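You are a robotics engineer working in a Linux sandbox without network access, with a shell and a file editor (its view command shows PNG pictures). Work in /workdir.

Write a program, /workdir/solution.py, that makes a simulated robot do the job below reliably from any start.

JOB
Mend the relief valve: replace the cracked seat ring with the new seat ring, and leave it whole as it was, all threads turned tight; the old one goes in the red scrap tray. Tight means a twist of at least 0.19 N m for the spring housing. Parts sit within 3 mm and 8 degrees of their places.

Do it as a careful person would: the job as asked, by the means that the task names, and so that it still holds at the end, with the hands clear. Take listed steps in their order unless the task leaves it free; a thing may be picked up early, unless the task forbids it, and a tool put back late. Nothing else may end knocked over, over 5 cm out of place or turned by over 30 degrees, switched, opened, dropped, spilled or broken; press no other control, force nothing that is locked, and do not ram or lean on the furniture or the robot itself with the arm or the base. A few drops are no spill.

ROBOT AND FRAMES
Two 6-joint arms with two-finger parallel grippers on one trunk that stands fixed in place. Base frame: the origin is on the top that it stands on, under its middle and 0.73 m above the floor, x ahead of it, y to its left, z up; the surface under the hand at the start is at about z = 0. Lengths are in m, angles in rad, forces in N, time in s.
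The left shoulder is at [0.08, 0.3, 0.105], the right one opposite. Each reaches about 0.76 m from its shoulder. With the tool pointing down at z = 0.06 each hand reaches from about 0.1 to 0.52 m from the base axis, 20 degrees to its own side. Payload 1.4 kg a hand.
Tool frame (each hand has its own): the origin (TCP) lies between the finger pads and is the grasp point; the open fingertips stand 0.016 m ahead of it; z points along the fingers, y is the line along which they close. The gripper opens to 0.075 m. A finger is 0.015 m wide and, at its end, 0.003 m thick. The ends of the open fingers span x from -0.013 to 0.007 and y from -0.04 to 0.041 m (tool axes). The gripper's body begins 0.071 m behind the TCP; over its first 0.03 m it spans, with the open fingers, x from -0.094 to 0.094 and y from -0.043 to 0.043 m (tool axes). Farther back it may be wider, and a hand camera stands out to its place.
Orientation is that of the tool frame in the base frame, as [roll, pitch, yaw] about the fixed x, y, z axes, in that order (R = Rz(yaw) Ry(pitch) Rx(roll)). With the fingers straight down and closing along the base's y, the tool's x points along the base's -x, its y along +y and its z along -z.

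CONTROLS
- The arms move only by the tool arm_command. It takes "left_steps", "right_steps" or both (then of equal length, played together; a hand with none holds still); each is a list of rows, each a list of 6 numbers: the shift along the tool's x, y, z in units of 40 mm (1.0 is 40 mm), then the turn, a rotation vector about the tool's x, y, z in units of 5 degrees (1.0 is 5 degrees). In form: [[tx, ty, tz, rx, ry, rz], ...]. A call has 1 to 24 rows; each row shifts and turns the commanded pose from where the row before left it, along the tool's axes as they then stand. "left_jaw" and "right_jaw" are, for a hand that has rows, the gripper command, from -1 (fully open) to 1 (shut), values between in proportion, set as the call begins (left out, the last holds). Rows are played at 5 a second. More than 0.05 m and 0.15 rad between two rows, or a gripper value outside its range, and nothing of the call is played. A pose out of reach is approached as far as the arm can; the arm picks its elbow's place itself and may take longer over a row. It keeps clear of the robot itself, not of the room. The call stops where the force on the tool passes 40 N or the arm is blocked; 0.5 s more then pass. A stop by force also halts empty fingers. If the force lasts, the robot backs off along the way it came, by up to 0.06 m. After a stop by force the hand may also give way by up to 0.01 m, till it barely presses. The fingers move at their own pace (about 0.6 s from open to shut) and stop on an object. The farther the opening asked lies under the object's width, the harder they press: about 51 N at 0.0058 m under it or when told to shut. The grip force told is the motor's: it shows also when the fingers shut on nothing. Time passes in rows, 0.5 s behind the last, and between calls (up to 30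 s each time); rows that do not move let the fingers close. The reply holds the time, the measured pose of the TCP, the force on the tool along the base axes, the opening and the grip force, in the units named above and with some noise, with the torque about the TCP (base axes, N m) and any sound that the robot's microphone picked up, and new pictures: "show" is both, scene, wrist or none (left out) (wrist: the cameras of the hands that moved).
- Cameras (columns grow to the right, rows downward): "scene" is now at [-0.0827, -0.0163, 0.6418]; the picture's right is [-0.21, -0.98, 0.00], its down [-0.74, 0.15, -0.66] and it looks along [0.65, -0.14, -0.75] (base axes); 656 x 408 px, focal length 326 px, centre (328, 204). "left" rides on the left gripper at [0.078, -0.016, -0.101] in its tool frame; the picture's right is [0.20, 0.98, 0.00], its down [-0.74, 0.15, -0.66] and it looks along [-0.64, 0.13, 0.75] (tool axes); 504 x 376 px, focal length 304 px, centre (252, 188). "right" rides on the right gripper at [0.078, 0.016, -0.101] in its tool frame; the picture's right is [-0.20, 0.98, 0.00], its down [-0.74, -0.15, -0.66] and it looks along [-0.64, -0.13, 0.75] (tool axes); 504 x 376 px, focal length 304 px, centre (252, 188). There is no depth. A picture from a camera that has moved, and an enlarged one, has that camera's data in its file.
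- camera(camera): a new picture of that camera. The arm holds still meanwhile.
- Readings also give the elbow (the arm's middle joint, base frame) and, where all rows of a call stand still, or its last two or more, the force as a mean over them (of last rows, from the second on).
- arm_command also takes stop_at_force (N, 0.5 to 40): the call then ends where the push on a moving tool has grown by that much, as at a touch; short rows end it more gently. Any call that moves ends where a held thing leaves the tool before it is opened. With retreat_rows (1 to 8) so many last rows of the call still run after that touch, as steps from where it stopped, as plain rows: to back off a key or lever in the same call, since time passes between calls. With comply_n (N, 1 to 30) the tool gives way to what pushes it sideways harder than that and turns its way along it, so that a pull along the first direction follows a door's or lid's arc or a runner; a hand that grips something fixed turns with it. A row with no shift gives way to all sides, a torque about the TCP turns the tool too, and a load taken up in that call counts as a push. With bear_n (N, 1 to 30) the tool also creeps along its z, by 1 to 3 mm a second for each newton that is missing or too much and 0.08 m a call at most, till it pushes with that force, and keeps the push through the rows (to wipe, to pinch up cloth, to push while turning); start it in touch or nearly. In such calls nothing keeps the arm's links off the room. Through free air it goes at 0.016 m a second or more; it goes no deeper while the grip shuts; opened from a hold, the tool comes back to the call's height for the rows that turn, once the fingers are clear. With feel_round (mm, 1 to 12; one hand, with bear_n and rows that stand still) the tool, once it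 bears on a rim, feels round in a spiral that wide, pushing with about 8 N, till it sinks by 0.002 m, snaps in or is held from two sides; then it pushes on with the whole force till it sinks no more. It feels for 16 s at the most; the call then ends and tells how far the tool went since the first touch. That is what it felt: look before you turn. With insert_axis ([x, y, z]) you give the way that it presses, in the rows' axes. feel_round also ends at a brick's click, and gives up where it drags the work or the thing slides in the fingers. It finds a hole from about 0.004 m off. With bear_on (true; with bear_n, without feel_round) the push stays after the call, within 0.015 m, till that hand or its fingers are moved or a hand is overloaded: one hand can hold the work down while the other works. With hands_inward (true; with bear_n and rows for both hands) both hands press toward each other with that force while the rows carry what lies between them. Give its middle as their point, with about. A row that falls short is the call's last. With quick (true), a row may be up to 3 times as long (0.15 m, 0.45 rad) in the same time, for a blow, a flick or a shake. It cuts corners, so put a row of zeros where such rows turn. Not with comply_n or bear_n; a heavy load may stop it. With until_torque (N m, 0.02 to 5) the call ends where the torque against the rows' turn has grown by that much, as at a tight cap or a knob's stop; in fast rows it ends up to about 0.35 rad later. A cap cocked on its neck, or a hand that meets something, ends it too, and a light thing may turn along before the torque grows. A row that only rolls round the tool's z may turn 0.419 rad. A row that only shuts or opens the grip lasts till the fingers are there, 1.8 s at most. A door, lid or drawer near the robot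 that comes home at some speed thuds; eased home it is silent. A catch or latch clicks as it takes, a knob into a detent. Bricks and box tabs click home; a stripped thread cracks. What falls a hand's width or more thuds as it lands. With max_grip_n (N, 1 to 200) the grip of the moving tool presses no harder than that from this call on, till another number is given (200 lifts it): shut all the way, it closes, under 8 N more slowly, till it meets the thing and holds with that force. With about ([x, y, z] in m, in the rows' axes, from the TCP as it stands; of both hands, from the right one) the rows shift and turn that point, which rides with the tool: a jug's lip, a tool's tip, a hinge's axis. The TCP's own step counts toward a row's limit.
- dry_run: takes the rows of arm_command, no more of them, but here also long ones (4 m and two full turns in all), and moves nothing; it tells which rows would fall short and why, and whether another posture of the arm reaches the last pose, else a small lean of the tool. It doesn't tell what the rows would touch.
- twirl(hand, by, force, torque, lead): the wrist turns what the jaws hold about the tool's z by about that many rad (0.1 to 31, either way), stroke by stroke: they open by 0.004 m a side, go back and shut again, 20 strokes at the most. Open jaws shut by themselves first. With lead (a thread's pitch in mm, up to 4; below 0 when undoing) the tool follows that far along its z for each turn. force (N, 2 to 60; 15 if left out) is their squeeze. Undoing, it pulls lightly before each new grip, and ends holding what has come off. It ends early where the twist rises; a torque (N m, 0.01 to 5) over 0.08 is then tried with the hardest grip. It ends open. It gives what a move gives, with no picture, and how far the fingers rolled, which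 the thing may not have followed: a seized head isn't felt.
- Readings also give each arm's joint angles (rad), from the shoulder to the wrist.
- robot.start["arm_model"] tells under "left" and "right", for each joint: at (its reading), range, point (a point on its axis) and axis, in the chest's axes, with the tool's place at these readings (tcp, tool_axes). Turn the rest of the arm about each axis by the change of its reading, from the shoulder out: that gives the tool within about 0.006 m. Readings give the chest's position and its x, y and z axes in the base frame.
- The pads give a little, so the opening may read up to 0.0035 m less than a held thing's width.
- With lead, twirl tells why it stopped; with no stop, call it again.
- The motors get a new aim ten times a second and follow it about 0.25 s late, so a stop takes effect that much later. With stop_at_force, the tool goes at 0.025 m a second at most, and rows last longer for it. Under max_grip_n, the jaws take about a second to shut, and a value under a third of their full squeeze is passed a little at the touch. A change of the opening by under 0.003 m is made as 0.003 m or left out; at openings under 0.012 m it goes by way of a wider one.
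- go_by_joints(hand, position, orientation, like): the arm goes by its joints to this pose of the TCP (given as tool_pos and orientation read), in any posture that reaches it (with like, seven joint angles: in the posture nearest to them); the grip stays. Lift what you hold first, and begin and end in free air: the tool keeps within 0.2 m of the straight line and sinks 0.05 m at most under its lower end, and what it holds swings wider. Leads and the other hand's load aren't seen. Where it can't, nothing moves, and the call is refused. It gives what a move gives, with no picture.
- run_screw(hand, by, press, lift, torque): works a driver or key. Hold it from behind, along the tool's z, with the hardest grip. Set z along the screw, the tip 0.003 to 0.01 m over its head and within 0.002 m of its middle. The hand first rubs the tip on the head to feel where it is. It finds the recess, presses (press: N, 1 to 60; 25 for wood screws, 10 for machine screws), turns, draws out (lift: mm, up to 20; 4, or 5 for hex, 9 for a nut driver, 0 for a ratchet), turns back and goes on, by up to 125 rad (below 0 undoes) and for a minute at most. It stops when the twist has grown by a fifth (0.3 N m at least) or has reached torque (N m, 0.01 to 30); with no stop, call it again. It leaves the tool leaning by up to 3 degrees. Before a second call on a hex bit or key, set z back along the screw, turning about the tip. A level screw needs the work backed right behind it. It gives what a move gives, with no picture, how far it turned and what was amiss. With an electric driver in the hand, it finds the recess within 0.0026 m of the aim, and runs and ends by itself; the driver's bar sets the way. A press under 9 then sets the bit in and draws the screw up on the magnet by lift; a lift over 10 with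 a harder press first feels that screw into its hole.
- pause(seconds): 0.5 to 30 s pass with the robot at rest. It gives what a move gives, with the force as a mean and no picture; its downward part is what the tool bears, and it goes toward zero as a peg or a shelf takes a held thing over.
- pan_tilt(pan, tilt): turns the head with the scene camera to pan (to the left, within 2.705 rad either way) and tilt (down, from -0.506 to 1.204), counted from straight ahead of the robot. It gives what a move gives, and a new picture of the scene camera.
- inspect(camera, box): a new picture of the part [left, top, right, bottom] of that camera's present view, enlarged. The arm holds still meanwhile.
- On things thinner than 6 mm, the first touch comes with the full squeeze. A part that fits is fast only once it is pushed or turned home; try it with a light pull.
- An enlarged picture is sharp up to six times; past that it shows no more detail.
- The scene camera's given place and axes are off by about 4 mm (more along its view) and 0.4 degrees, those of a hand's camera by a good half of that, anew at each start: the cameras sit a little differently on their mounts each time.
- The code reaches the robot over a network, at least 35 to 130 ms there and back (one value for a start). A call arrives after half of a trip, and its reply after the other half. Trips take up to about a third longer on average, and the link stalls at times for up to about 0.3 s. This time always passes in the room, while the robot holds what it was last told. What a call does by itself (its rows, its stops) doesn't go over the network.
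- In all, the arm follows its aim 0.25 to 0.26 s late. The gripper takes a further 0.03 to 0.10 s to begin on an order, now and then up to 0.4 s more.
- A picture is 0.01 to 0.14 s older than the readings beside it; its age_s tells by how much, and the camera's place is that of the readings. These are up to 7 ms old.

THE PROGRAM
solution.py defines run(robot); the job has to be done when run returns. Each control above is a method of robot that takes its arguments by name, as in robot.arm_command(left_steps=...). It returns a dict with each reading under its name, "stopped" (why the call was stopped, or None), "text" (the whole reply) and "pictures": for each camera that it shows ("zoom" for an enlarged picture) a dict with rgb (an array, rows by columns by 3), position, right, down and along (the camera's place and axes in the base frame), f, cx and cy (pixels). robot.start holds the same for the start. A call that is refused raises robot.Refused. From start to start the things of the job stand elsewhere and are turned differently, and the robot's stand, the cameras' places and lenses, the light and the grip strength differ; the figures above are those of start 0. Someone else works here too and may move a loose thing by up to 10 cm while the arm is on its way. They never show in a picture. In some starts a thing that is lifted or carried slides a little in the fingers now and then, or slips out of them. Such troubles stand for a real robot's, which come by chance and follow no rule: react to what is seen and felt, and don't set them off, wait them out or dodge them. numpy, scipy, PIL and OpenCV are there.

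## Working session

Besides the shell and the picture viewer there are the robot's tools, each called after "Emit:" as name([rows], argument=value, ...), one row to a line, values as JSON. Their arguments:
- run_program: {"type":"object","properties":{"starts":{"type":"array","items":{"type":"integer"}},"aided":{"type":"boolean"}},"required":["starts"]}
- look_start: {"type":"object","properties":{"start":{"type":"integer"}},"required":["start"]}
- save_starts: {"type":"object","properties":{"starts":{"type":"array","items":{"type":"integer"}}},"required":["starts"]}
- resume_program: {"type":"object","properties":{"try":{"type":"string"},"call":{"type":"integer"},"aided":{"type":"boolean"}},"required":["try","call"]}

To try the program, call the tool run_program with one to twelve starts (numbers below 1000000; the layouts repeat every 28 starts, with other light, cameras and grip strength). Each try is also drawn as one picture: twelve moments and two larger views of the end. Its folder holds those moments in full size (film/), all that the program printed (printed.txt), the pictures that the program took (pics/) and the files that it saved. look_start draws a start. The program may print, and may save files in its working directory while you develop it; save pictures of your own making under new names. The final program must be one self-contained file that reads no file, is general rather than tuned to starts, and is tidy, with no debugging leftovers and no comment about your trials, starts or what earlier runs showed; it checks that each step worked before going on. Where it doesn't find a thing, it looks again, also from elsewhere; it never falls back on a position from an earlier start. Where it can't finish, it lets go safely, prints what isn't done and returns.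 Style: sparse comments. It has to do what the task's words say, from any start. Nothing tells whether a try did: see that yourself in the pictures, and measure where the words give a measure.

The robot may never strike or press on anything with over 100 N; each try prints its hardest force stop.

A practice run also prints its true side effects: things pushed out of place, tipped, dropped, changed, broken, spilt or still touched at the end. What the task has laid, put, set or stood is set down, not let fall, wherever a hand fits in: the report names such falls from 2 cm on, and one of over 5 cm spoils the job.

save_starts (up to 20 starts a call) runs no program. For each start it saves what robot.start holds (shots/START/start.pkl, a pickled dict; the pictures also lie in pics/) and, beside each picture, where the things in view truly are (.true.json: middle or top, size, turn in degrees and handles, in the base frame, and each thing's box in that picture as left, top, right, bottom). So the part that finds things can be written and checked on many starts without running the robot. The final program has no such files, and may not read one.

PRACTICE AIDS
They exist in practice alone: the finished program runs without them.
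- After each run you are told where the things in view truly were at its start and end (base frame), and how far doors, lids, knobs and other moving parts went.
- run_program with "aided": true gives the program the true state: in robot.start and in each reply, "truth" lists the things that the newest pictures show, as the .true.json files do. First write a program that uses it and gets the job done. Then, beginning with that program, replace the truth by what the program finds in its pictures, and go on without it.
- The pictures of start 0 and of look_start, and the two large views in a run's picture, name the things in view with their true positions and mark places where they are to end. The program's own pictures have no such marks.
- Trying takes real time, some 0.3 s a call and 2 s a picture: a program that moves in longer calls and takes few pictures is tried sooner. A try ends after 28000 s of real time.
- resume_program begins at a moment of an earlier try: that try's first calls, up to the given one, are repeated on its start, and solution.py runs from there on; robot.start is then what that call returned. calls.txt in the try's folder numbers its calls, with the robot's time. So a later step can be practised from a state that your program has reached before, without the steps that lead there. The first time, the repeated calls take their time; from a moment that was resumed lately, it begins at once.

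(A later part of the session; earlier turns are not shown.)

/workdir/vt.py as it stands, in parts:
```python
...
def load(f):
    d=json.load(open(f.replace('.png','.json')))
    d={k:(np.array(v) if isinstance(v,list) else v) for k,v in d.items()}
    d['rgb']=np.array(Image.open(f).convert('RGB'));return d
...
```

View /workdir/tmp/m.png

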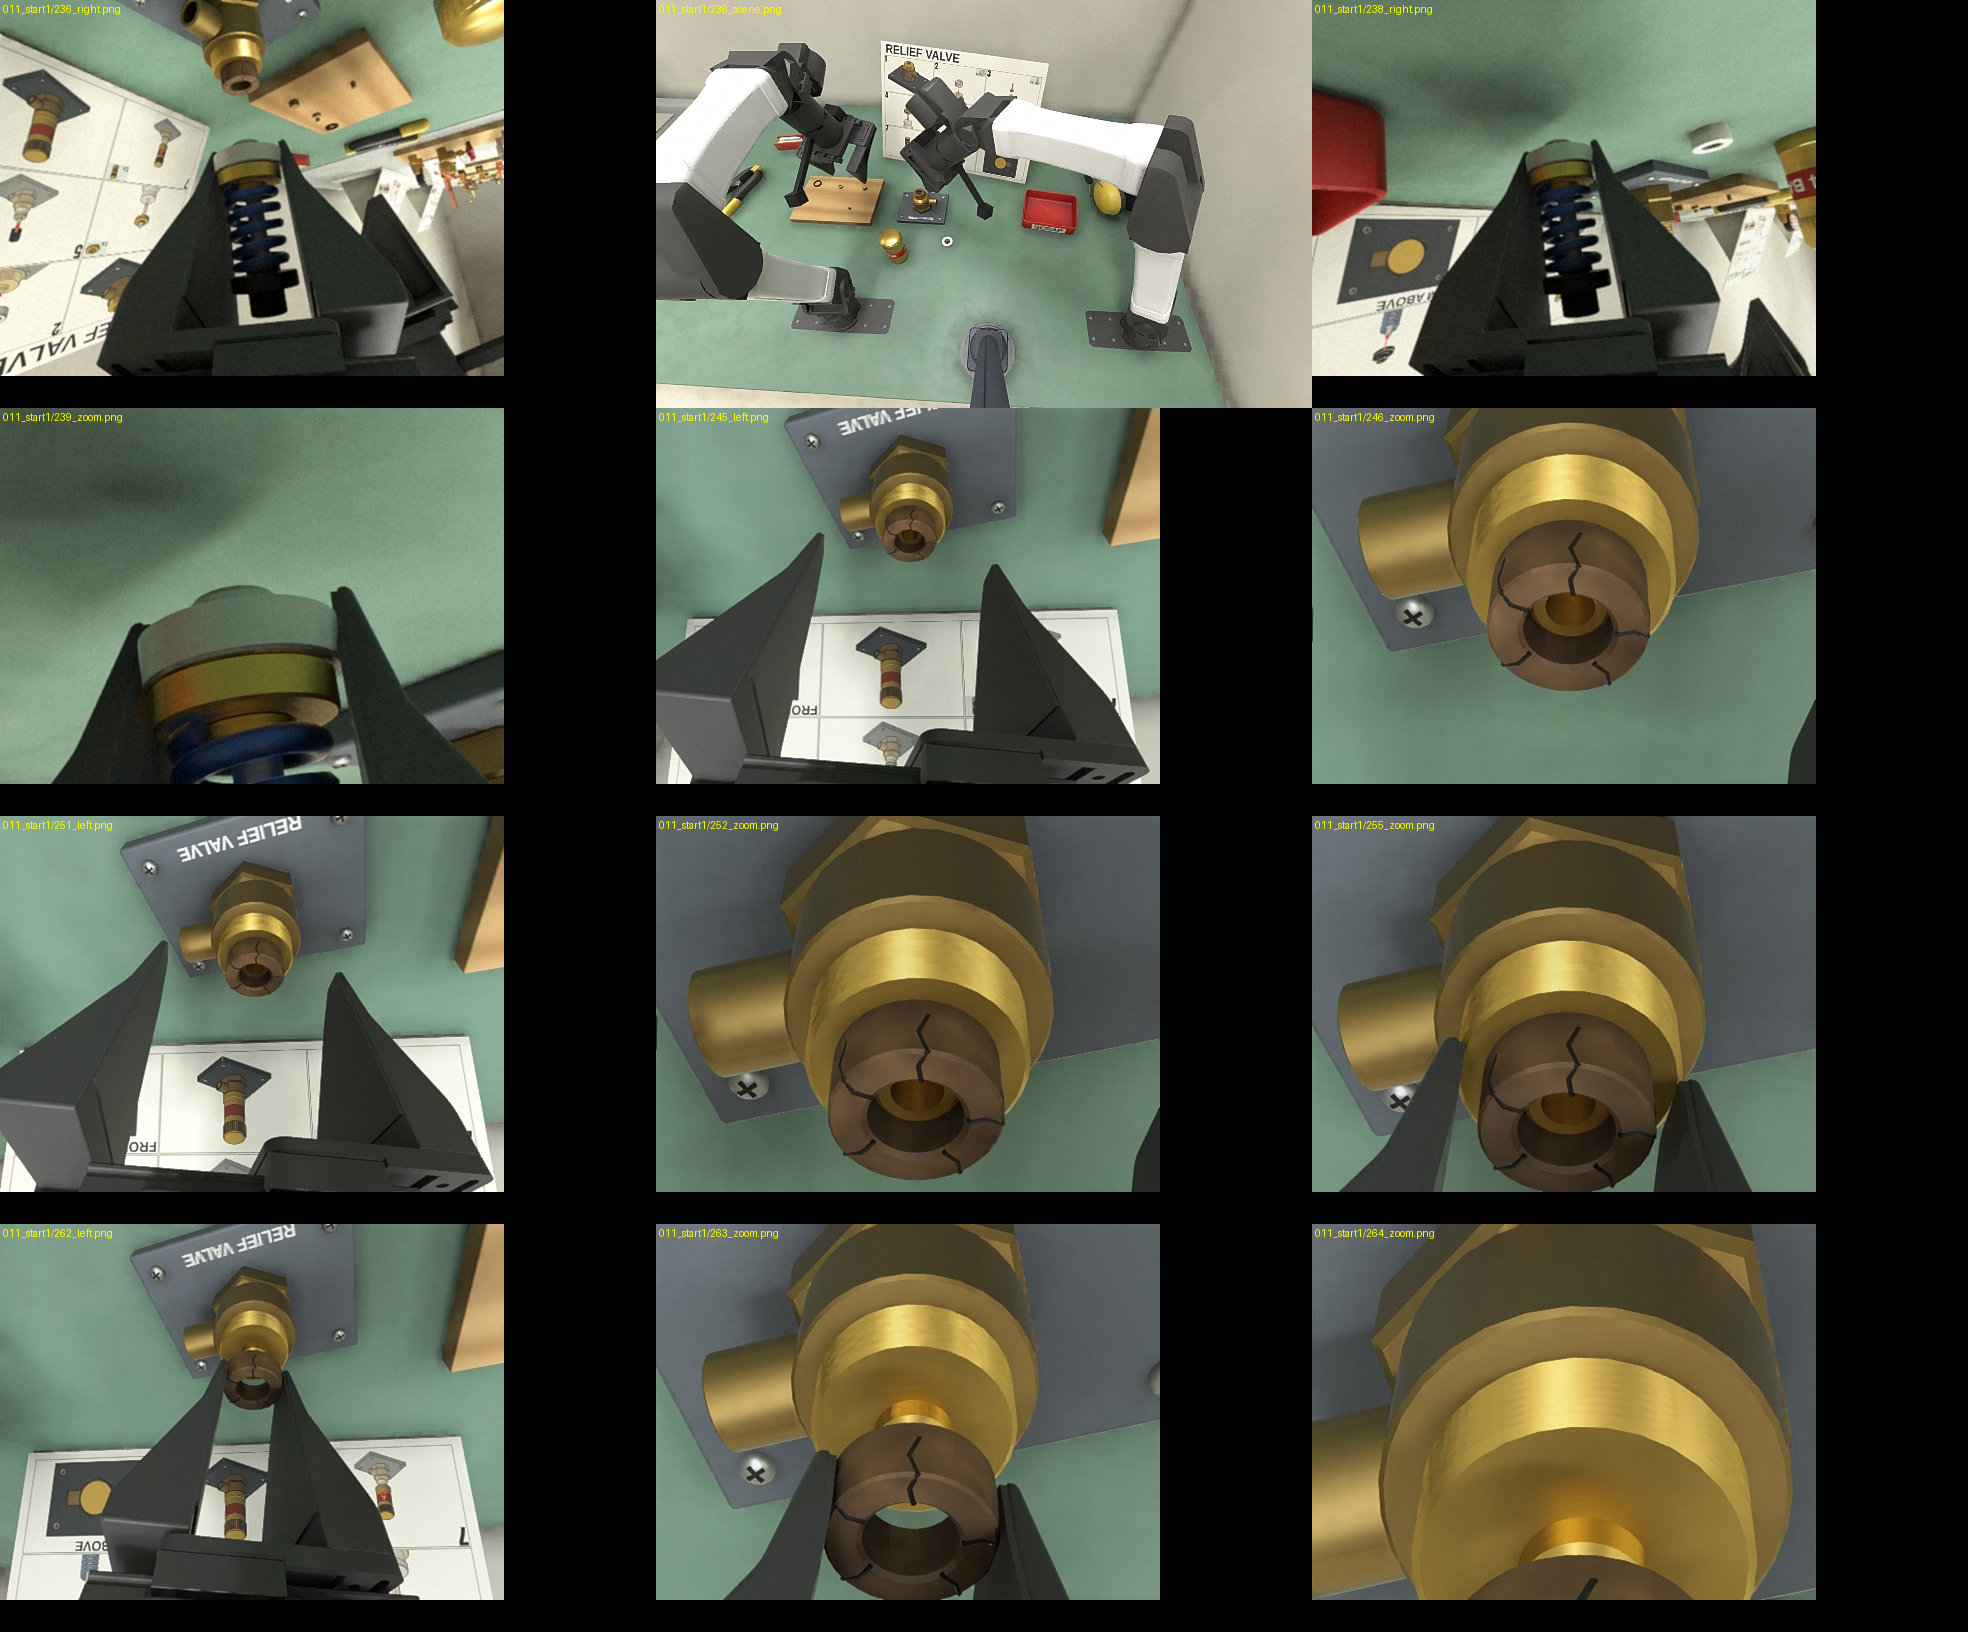

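```bash
cd /workdir && python - <<'E'
import pickle,json,numpy as np
st=pickle.load(open('shots/1/start.pkl','rb'))
for k,v in st.items():
    if k=='pictures':
        for n,p in v.items(): print(n,{a:(b if a!='rgb' else b.shape) for a,b in p.items()})
    elif k!='text': print(k,v)
print(open('runs/011_start1/pics/246_zoom.json').read());print(open('runs/011_start1/pics/245_left.json').read())
for s in range(14):
    T={}
    for c in ('scene','left','right'):
        for t in json.load(open(f'shots/{s}/pics/000_{c}.true.json'))['things']: T[t['name']]=t
    print(s,[(n[:9],T[n]['centre'][:2],T[n]['yaw']) for n in ('spring housing','red scrap tray','new seat ring','relief valve leaflet') if n in T])
E
cat runs/011_start1/printed.txt | cut -c1-330 | head -30
```

```text
stopped None
time 0.0
left_tool_pos [0.3983, 0.2942, 0.1253]
left_orientation [-3.131, -0.007, -3.138]
left_ft_force [-1.1, 0.3, -0.3]
left_moment [-0.02, -0.03, -0.04]
left_opening 0.075
left_grip_force 0.1
left_joint angles [0.01, 0.442, 0.0, 1.285, 1.424, 1.559, 0.012]
left_elbow [0.1929, 0.2991, 0.344]
right_tool_pos [0.394, -0.2947, 0.1268]
right_orientation [3.131, -0.035, 3.14]
right_ft_force [0.7, 0.6, 0.1]
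right_moment [0.02, 0.01, -0.02]
right_opening 0.075
right_grip_force 0.1
right_joint angles [0.009, 0.452, 0.0, 1.269, 1.456, 1.56, 0.01]
right_elbow [0.1951, -0.2991, 0.343]
chest position [0.0002, 0.0001, 0.105]
chest axes [[1.0, 0.0, 0.0], [0.0, 1.0, 0.0], [0.0, 0.0, 1.0]]
head pan, tilt [0.051, 0.949]
scene {'position': array([-0.0866,  0.0037,  0.6343]), 'right': array([ 0.0503, -0.9987,  0.    ]), 'down': array([-0.8122, -0.0409, -0.582 ]), 'along': array([ 0.5812,  0.0293, -0.8132]), 'f': 296.9, 'cx': 328.0, 'cy': 204.0, 'age_s': 0.035, 'rgb': (408, 656, 3)}
right {'position': array([ 0.3195, -0.2785,  0.2297]), 'right': array([0.2056, 0.9787, 0.0032]), 'down': array([ 0.7606, -0.1619,  0.6286]), 'along': array([ 0.6157, -0.1269, -0.7777]), 'f': 303.5, 'cx': 252.0, 'cy': 188.0, 'age_s': 0.043, 'rgb': (376, 504, 3)}
left {'position': array([0.3214, 0.279 , 0.2267]), 'right': array([-0.2051,  0.9787, -0.0094]), 'down': array([0.743 , 0.162 , 0.6494]), 'along': array([ 0.6371,  0.1262, -0.7604]), 'f': 303.5, 'cx': 252.0, 'cy': 188.0, 'age_s': 0.016, 'rgb': (376, 504, 3)}
arm_model {'left': {'at': [0.0096, 0.44104, 0.0, 1.28421, 1.42349, 1.55945, 0.01292], 'range': [[-2.58309, 3.01942], [-1.53589, 2.05949], [0.0, 0.0], [0.03491, 3.05433], [-1.53589, 1.53589], [0.03491, 3.10669], [-2.05949, 2.05949]], 'point': [[0.06, 0.3, -0.0409], [0.08, 0.2998, 0.0], [0.08, 0.2998, 0.0], [0.1927, 0.2987, 0.2388], [0.444, 0.2963, 0.2604], [0.4829, 0.2959, 0.1861], [0.4432, 0.2959, 0.1511]], 'axis': [[0.0, 0.0, -1.0], [0.0097, 1.0, 0.0], [0.0, 0.0, 0.0], [0.0097, 1.0, 0.0], [0.0097, 1.0, 0.0], [0.9999, -0.0097, -0.0071], [0.0072, 0.0113, 0.9999]], 'slides': [False, False, False, False, False, False, False], 'tcp': [0.3983, 0.2943, 0.0204], 'tool_axes': [[-1.0, -0.0032, 0.0072], [-0.0033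, 0.9999, -0.0113], [-0.0072, -0.0113, -0.9999]]}, 'right': {'at': [0.0089, 0.45152, 0.0, 1.26903, 1.45578, 1.55998, 0.0103], 'range': [[-2.58309, 3.01942], [-1.53589, 2.05949], [0.0, 0.0], [0.03491, 3.05433], [-1.53589, 1.53589], [0.03491, 3.10669], [-2.05949, 2.05949]], 'point': [[0.06, -0.3, -0.0409], [0.08, -0.2998, 0.0], [0.08, -0.2998, 0.0], [0.1952, -0.2988, 0.2376], [0.4464, -0.2965, 0.2604], [0.4833, -0.2962, 0.185], [0.4426, -0.2962, 0.1511]], 'axis': [[0.0, 0.0, 1.0], [-0.009, 1.0, 0.0], [0.0, 0.0, 0.0], [-0.009, 1.0, 0.0], [-0.009, 1.0, 0.0], [-0.9994, -0.009, 0.0348], [-0.0349, 0.0104, -0.9993]], 'slides': [False, False, False, False, False, False, False], 'tcp': [0.394, -0.2948, 0.0218], 'tool_axes': [[-0.9994, 0.0014, 0.0349], [0.0018, 0.9999, 0.0104], [-0.0349, 0.0104, -0.9993]]}}
{"position": [0.2396, 0.2033, 0.185], "right": [0.2174, 0.9755, -0.0323], "down": [0.6339, -0.116, 0.7646], "along": [0.7422, -0.1868, -0.6437], "f": 910.5, "cx": 252.0, "cy": 384.5, "age_s": 0.043}
{"position": [0.2396, 0.2033, 0.185], "right": [0.2175, 0.9755, -0.0323], "down": [0.634, -0.116, 0.7646], "along": [0.7421, -0.1868, -0.6437], "f": 303.5, "cx": 252.0, "cy": 188.0, "age_s": 0.036}
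0 [('spring ho', [0.33, -0.02], -90.0), ('red scrap', [0.259, -0.209], -99.0), ('relief va', [0.572, -0.092], -87.0)]
1 [('spring ho', [0.33, 0.18], -90.0), ('red scrap', [0.329, -0.14], -97.0), ('new seat ', [0.235, 0.106], 126.0), ('relief va', [0.56, 0.105], -101.0)]
2 [('spring ho', [0.33, -0.02], -90.0), ('red scrap', [0.356, -0.222], -104.0), ('new seat ', [0.237, -0.038], -57.0), ('relief va', [0.592, -0.131], -91.0)]
3 [('spring ho', [0.33, 0.18], -90.0), ('red scrap', [0.372, -0.132], -67.0), ('new seat ', [0.262, 0.027], 68.0), ('relief va', [0.604, 0.085], -85.0)]
4 [('spring ho', [0.33, -0.02], -90.0), ('red scrap', [0.288, -0.186], 7.0), ('new seat ', [0.229, 0.007], -173.0), ('relief va', [0.612, -0.145], -94.0)]
5 [('spring ho', [0.33, -0.02], -90.0), ('red scrap', [0.317, -0.221], -87.0), ('new seat ', [0.251, -0.111], 75.0), ('relief va', [0.549, 0.003], -89.0)]
6 [('spring ho', [0.33, 0.18], -90.0), ('red scrap', [0.343, -0.117], -64.0), ('new seat ', [0.227, 0.238], -133.0), ('relief va', [0.592, 0.071], -99.0)]
7 [('spring ho', [0.33, 0.18], -90.0), ('red scrap', [0.283, -0.127], -95.0), ('new seat ', [0.325, -0.016], 150.0), ('relief va', [0.581, 0.047], -80.0)]
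8 [('spring ho', [0.33, -0.02], -90.0), ('red scrap', [0.373, -0.186], 0.0), ('new seat ', [0.424, 0.066], 86.0), ('relief va', [0.573, 0.107], -90.0)]
9 [('spring ho', [0.33, -0.02], -90.0), ('red scrap', [0.244, -0.226], -127.0), ('new seat ', [0.447, 0.033], 123.0), ('relief va', [0.591, -0.034], -86.0)]
10 [('spring ho', [0.33, -0.02], -90.0), ('red scrap', [0.168, -0.104], -52.0), ('new seat ', [0.408, 0.024], -24.0), ('relief va', [0.59, 0.076], -93.0)]
11 [('spring ho', [0.33, -0.02], -90.0), ('red scrap', [0.161, 0.004], -60.0), ('new seat ', [0.412, -0.104], -84.0), ('relief va', [0.593, -0.146], -93.0)]
12 [('spring ho', [0.33, -0.02], -90.0), ('red scrap', [0.342, -0.226], -115.0), ('new seat ', [0.401, -0.05], 37.0), ('relief va', [0.614, -0.119], -88.0)]
13 [('spring ho', [0.33, -0.02], -90.0), ('red scrap', [0.272, -0.191], -73.0), ('new seat ', [0.236, 0.069], 152.0), ('relief va', [0.566, -0.022], -102.0)]
 t 286.0 p [ 0.2654 -0.0233  0.0296] err mm [-4.6 -3.3 -0.4] rot deg [-0.87  0.56 -0.09] F [0.2, -1.1, 2.0] M [-0.15, 0.11, 0.04] open 0.0268 12.7 q [0.934, 0.003, 0.0, 2.286, 0.248, 1.576, 0.005] stop None
   T {'name': 'new seat ring', 'centre': [0.235, 0.106, 0.006], 'size': [0.025, 0.025, 0.012], 'yaw': 126.0, 'tilt': 0, 'foot_top_z': [0.0, 0.012]}
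   T {'name': 'valve poppet', 'centre': [0.257, -0.017, 0.052], 'size': [0.028, 0.028, 0.063], 'yaw': -95.0, 'tilt': 1, 'foot_top_z': [0.02, 0.084]}
   T {'name': 'spring plate', 'centre': [0.257, -0.016, 0.037], 'size': [0.026, 0.026, 0.009], 'yaw': -95.0, 'tilt': 1, 'foot_top_z': [0.032, 0.042]}
   T {'name': 'valve spring', 'centre': [0.257, -0.017, 0.056], 'size': [0.023, 0.023, 0.035], 'yaw': -95.0, 'tilt': 1, 'foot_top_z': [0.038, 0.074]}
   T {'name': 'spring button', 'centre': [0.257, -0.017, 0.079], 'size': [0.026, 0.026, 0.018], 'yaw': -95.0, 'tilt': 1, 'foot_top_z': [0.07, 0.089]}
   T {'name': 'spring housing', 'centre': [0.196, 0.214, 0.047], 'size': [0.045, 0.045, 0.093], 'yaw': 140.0, 'tilt': 0, 'foot_top_z': [0.0, 0.093]}
   T {'name': 'cracked seat ring', 'centre': [0.33, 0.18, 0.068], 'size': [0.025, 0.025, 0.012], 'yaw': -91.0, 'tilt': 0, 'foot_top_z': [0.062, 0.074]}
 t 291.1 p [0.3306 0.1801 0.0979] err mm [  0.76 -23.58   8.3 ] rot deg [-1.98 -2.79  0.2 ] F [-2.7, 1.1, -0.5] M [-0.07, -0.03, 0.04] open 0.075 0.0 q [0.417, 0.115, 0.0, 1.796, 1.072, 1.569, -0.003] stop None
 t 294.2 p [0.3302 0.179  0.0805] err mm [  3.0539 -26.0017  12.74  ] rot deg [-2.22 -3.23  0.44] F [0.4, -1.0, 2.1] M [-0.08, 0.04, 0.04] open 0.075 0.0 q [0.424, 0.159, 0.0, 1.817, 1.045, 1.58, 0.003] stop None
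grip t 298.1 p [0.3299 0.1798 0.0779] err mm [  2.7539 -25.2017  10.14  ] rot deg [-2.09 -2.66  0.15] F [-1.6, -0.2, 2.0] M [-0.07, -0.07, 0.02] open 0.0319 9.4 q [0.422, 0.168, 0.0, 1.817, 1.047, 1.578, -0.005] stop None
up t 300.1 p [0.3293 0.1786 0.079 ] err mm [  2.1539 -26.4017   6.24  ] rot deg [-2.35 -2.54  0.13] F [0.0, 0.2, 0.3] M [-0.1, -0.04, 0.0] open 0.0242 14.7 q [0.424, 0.168, 0.0, 1.813, 1.049, 1.573, -0.003] stop stopped in row 1 (left hand): the held thing left the tool; the commanded pose is now the measured one
up t 300.8 p [0.3292 0.1797 0.0792] err mm [  2.0539 -25.3017   1.44  ] rot deg [-2.2  -2.48  0.14] F [-4.2, 1.6, -3.0] M [-0.08, -0.08, 0.08] open 0.0242 14.6 q [0.422, 0.168, 0.0, 1.813, 1.052, 1.573, -0.003] stop None
up t 301.6 p [0.3286 0.1799 0.0838] err mm [  1.4539 -25.1017   1.04  ] rot deg [-2.08 -2.22  0.14] F [-3.5, 0.9, -3.2] M [-0.06, -0.05, 0.02] open 0.0242 13.8 q [0.422, 0.168, 0.0, 1.796, 1.075, 1.573, -0.003] stop None
up t 302.3 p [0.3286 0.1795 0.0881] err mm [  1.4539 -25.5017   0.34  ] rot deg [-2.03 -2.12  0.14] F [-0.9, -0.5, -2.0] M [-0.04, -0.03, 0.0] open 0.0242 14.4 q [0.424, 0.166, 0.0, 1.778, 1.096, 1.574, -0.003] stop None
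up t 303.1 p [0.3278 0.18   0.0917] err mm [  0.6539 -25.0017  -1.06  ] rot deg [-1.94 -1.91  0.14] F [-1.1, -0.1, -2.4] M [0.0, -0.06, 0.03] open 0.0242 14.7 q [0.424, 0.166, 0.0, 1.765, 1.114, 1.573, -0.003] stop None
up t 303.8 p [0.3275 0.1802 0.0963] err mm [  0.3539 -24.8017  -1.46  ] rot deg [-1.87 -1.76  0.15] F [0.2, 0.0, -2.2] M [-0.03, -0.05, -0.01] open 0.0242 14.2 q [0.424, 0.166, 0.0, 1.747, 1.134, 1.574, -0.003] stop None
   T {'name': 'new seat ring', 'centre': [0.235, 0.106, 0.006], 'size': [0.025, 0.025, 0.012], 'yaw': 126.0, 'tilt': 0, 'foot_top_z': [0.0, 0.012]}
   T {'name': 'valve poppet', 'centre': [0.256, -0.019, 0.05], 'size': [0.028, 0.028, 0.063], 'yaw': -95.0, 'tilt': 1, 'foot_top_z': [0.018, 0.082]}
   T {'name': 'spring plate', 'centre': [0.256, -0.019, 0.035], 'size': [0.026, 0.026, 0.009], 'yaw': -95.0, 'tilt': 1, 'foot_top_z': [0.03, 0.04]}
   T {'name': 'valve spring', 'centre': [0.256, -0.019, 0.054], 'size': [0.023, 0.023, 0.035], 'yaw': -95.0, 'tilt': 1, 'foot_top_z': [0.036, 0.072]}
   T {'name': 'spring button', 'centre': [0.256, -0.019, 0.077], 'size': [0.026, 0.026, 0.018], 'yaw': -95.0, 'tilt': 1, 'foot_top_z': [0.068, 0.087]}
   T {'name': 'spring housing', 'centre': [0.196, 0.214, 0.047], 'size': [0.045, 0.045, 0.093], 'yaw': 140.0, 'tilt': 0, 'foot_top_z': [0.0, 0.093]}
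   T {'name': 'cracked seat ring', 'centre': [0.328, 0.18, 0.085], 'size': [0.025, 0.025, 0.012], 'yaw': -88.0, 'tilt': 1, 'foot_top_z': [0.079, 0.091]}
```

```bash
cd /workdir && cat > motion.py <<'E'
import numpy as np
import cv2
from scipy.spatial.transform import Rotation

UP = np.array([0.0, 0.0, 1.0])


def rot(v):
    return cv2.Rodrigues(np.asarray(v, float))[0]


def frame(p, R=np.eye(3)):
    T = np.eye(4)
    T[:3, :3], T[:3, 3] = R, p
    return T


def twist(A, B):
    return np.r_[B[:3, 3] - A[:3, 3], Rotation.from_matrix(B[:3, :3] @ A[:3, :3].T).as_rotvec()]


def nudged(T, step):
    step = np.r_[step, np.zeros(6 - len(step))]
    return frame(T[:3, 3] + step[:3], rot(step[3:]) @ T[:3, :3])


def tool(p, heading, lean):
    """Tool pose at p whose fingers point down and lean toward the heading."""
    return frame(p, rot([0, 0, heading]) @ rot([0, -lean, 0]) @ np.diag([-1.0, 1.0, -1.0]))


def backed(T, by):
    return nudged(T, -by * T[:3, 2])


class Arm:
    JOINTS = [0, 1, 3, 4, 5, 6]

    def __init__(self, robot, name):
        self.robot, self.name = robot, name
        model, chest = robot.start["arm_model"][name], np.array(robot.start["chest position"])
        self.zero, self.limits, self.points, self.axes = (
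            np.array(model[k])[self.JOINTS] for k in ("at", "range", "point", "axis"))
        self.points = self.points + chest
        self.axes /= np.linalg.norm(self.axes, axis=1)[:, None]
        self.home = frame(model["tcp"] + chest, Rotation.from_matrix(np.transpose(model["tool_axes"])).as_matrix())
        self.base = self.points[0, :2]
        self.q = self.zero.copy()
        self.read(robot.start)
        self.aim = self.pose
        self.aim_q = self.q.copy()
        self.sag = np.zeros(6)
        self.drag = np.array([4.5, 7.5, 8.5, 10.0, 8.0, 7.0]) * 1e-3
        self.doubt = np.tile(np.diag([0.01, 0.002]) ** 2, (6, 1, 1))

    def read(self, reply):
        self.reply = reply
        R = Rotation.from_euler("xyz", reply[self.name + "_orientation"]).as_matrix()
        self.pose = frame(reply[self.name + "_tool_pos"], R)
        self.q = self.solve(self.pose, np.array(reply[self.name + "_joint angles"])[self.JOINTS])[0]
        self.opening = reply[self.name + "_opening"]

    def forward(self, q):
        R, t, axes, points = np.eye(3), np.zeros(3), [], []
        for axis, point, angle in zip(self.axes, self.points, q - self.zero):
            axes.append(R @ axis)
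            points.append(R @ point + t)
            R = R @ rot(axis * angle)
            t = points[-1] - R @ point
        T = frame(t, R) @ self.home
        return T, np.vstack([np.cross(axes, T[:3, 3] - points).T, np.transpose(axes)])

    def solve(self, T, q):
        """Joint angles for a pose, and their distance from the nearest joint limit."""
        for _ in range(25):
            now, J = self.forward(q)
            miss = twist(now, T)
            if np.abs(miss).max() < 1e-5:
                return q, min((q - self.limits[:, 0]).min(), (self.limits[:, 1] - q).min())
            step = np.linalg.solve(J.T @ J + 1e-6 * np.eye(6), J.T @ miss)
            q = q + step * min(1.0, 0.5 / np.abs(step).max())
        return q, -1.0

    def bearing(self, p):
        return np.arctan2(p[1] - self.base[1], p[0] - self.base[0])

    def send(self, aims, jaw=None, **options):
        for first in range(0, len(aims), 24):
            rows = []
            for aim in aims[first:first + 24]:
                step, R = twist(self.aim, aim), self.aim[:3, :3]
                rows.append(np.r_[R.T @ step[:3] / 0.04, np.degrees(R.T @ step[3:]) / 5].tolist())
                self.aim = aim
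            if jaw is not None:
                options[self.name + "_jaw"] = jaw
            self.read(self.robot.arm_command(**{self.name + "_steps": rows}, **options))
            if self.reply["stopped"]:
                self.aim, self.aim_q = self.pose, self.q.copy()
                return False
        return True

    def follow(self, path, free=True, **options):
        """Runs through joint postures, aiming past each by the joints' sag and friction."""
        q, way, aims = self.q, np.zeros(6), []
        lead = self.aim_q - self.q
        for posture in path:
            moving = np.abs(posture - q) > 4e-4
            way = np.where(moving, np.sign(posture - q), way)
            lead = np.where(moving, self.sag + self.drag * way, lead)
            q = np.where(moving, posture, q)
            aims.append(self.forward(q + lead)[0])
        before, self.aim_q = self.q, q + lead
        done = self.send(aims, **options)
        if done and free:
            self.learn(before, way, path)
        return done

    def learn(self, before, way, path):
        lead = self.aim_q - self.q
        self.doubt[:, 0, 0] += (0.02 * np.abs(self.q - before).max()) ** 2 + 3e-4 ** 2
        self.doubt[:, 1, 1] += (0.004 * np.abs(self.q - before).max()) ** 2 + 1e-4 ** 2
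        for j in np.flatnonzero(way):
            h = np.array([1.0, way[j]])
            miss = lead[j] - self.sag[j] - way[j] * self.drag[j]
            gain = self.doubt[j] @ h / (h @ self.doubt[j] @ h + 7e-4 ** 2)
            self.sag[j] += gain[0] * miss
            self.drag[j] += gain[1] * miss
            self.doubt[j] -= np.outer(gain, h @ self.doubt[j])

    def line(self, T, step=0.015, turn=0.08, **options):
        way = twist(self.pose, T)
        n = int(np.ceil(max(np.linalg.norm(way[:3]) / step, np.linalg.norm(way[3:]) / turn, 1)))
        path = [self.q]
        for i in range(1, n + 1):
            path.append(self.solve(nudged(self.pose, way * i / n), path[-1])[0])
        return self.follow(path[1:], **options)

    def swing(self, T, step=0.025, turn=0.1, **options):
        goal = self.solve(T, self.q)[0]
        ahead = [self.forward(self.q + (goal - self.q) * s)[0] for s in np.linspace(0, 1, 9)]
        ways = np.array([twist(a, b) for a, b in zip(ahead, ahead[1:])]) * 8
        n = int(np.ceil(max(np.linalg.norm(ways[:, :3], axis=1).max() / step,
                            np.linalg.norm(ways[:, 3:], axis=1).max() / turn, 1)))
        return self.follow([self.q + (goal - self.q) * i / n for i in range(1, n + 1)], **options)
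E
cat > solution.py <<'E'
import sys,pickle
sys.path.insert(0,'/workdir')
from motion import *
np.set_printoptions(precision=2,suppress=True,linewidth=170)
def run(robot):
    V=[t for t in robot.start['truth'] if t['name']=='spring housing'][0]['centre']
    V=np.array([V[0],V[1],0.02])
    arms=[Arm(robot,'left'),Arm(robot,'right')]
    rng=np.random.default_rng(1)
    log=[]
    def park(a):
        az=0.5 if (a.name=='left' and V[1]>0.1) else 0
        a.swing(tool(np.r_[a.base+0.3*np.array([np.cos(az),np.sin(az)]),0.19],az,0.35))
    for a in arms: park(a)
    for a in arms:
        az=a.bearing(V)
        for k,(dh,lean,back) in enumerate([(0,.4,.19),(0,.6,.19),(.5,.45,.19),(-.5,.45,.19),(0,.4,.19),(0.9,.45,.19),(-0.9,.45,.19),(0,.75,.2),(0,.5,.26),(0,.25,.18),(0,.4,.19)]):
            T=backed(tool(V,az+dh,lean),back)
            q,m=a.solve(T,a.q)
            cam=(T@[0.078,0,-0.101,1])[:2]
            if m<0.03 or np.linalg.norm(cam-a.base)<0.12: print('skip',k,m);continue
            a.swing(T);print(a.name,k,'swing',twist(a.pose,T)*1e3,a.reply['stopped'])
            for i in range(2):
                a.line(T);print('    fix',twist(a.pose,T)*1e3,'sag',a.sag*1e3,'drag',a.drag*1e3)
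            r=robot.camera(camera=a.name);log.append((a.name,k,a.q,a.pose,r['pictures'][a.name]))
            if k==0:
                for i in range(8):
                    T2=nudged(a.pose,rng.normal(size=3)*0.0015)
                    d=twist(a.pose,T2)*1e3
                    a.line(T2);print('    small',d[:3],'miss',twist(a.pose,T2)*1e3)
                    r=robot.camera(camera=a.name);log.append((a.name,100+i,a.q,a.pose,r['pictures'][a.name]))
        park(a)
    pickle.dump((V,robot.start['arm_model'],log),open('log.pkl','wb'))
E
python - <<'E'
import pickle,types,time
from motion import *
st=pickle.load(open('/workdir/shots/1/start.pkl','rb'))
a=Arm(types.SimpleNamespace(start=st),'right')
print(a.q-a.zero)
t=time.time();print(a.solve(tool([.33,.18,.08],a.bearing([.33,.18])+1,.6),a.q),time.time()-t)
E
```

```text
[-1.10598575e-04 -7.98451407e-04  1.18380985e-03 -3.04197751e-04
 -2.16439401e-04  6.31398356e-05]
(array([ 0.9657382 ,  1.20118376,  0.16021275,  1.47519585,  1.04555228,
       -1.01034509]), -1.0) 0.004427671432495117
```

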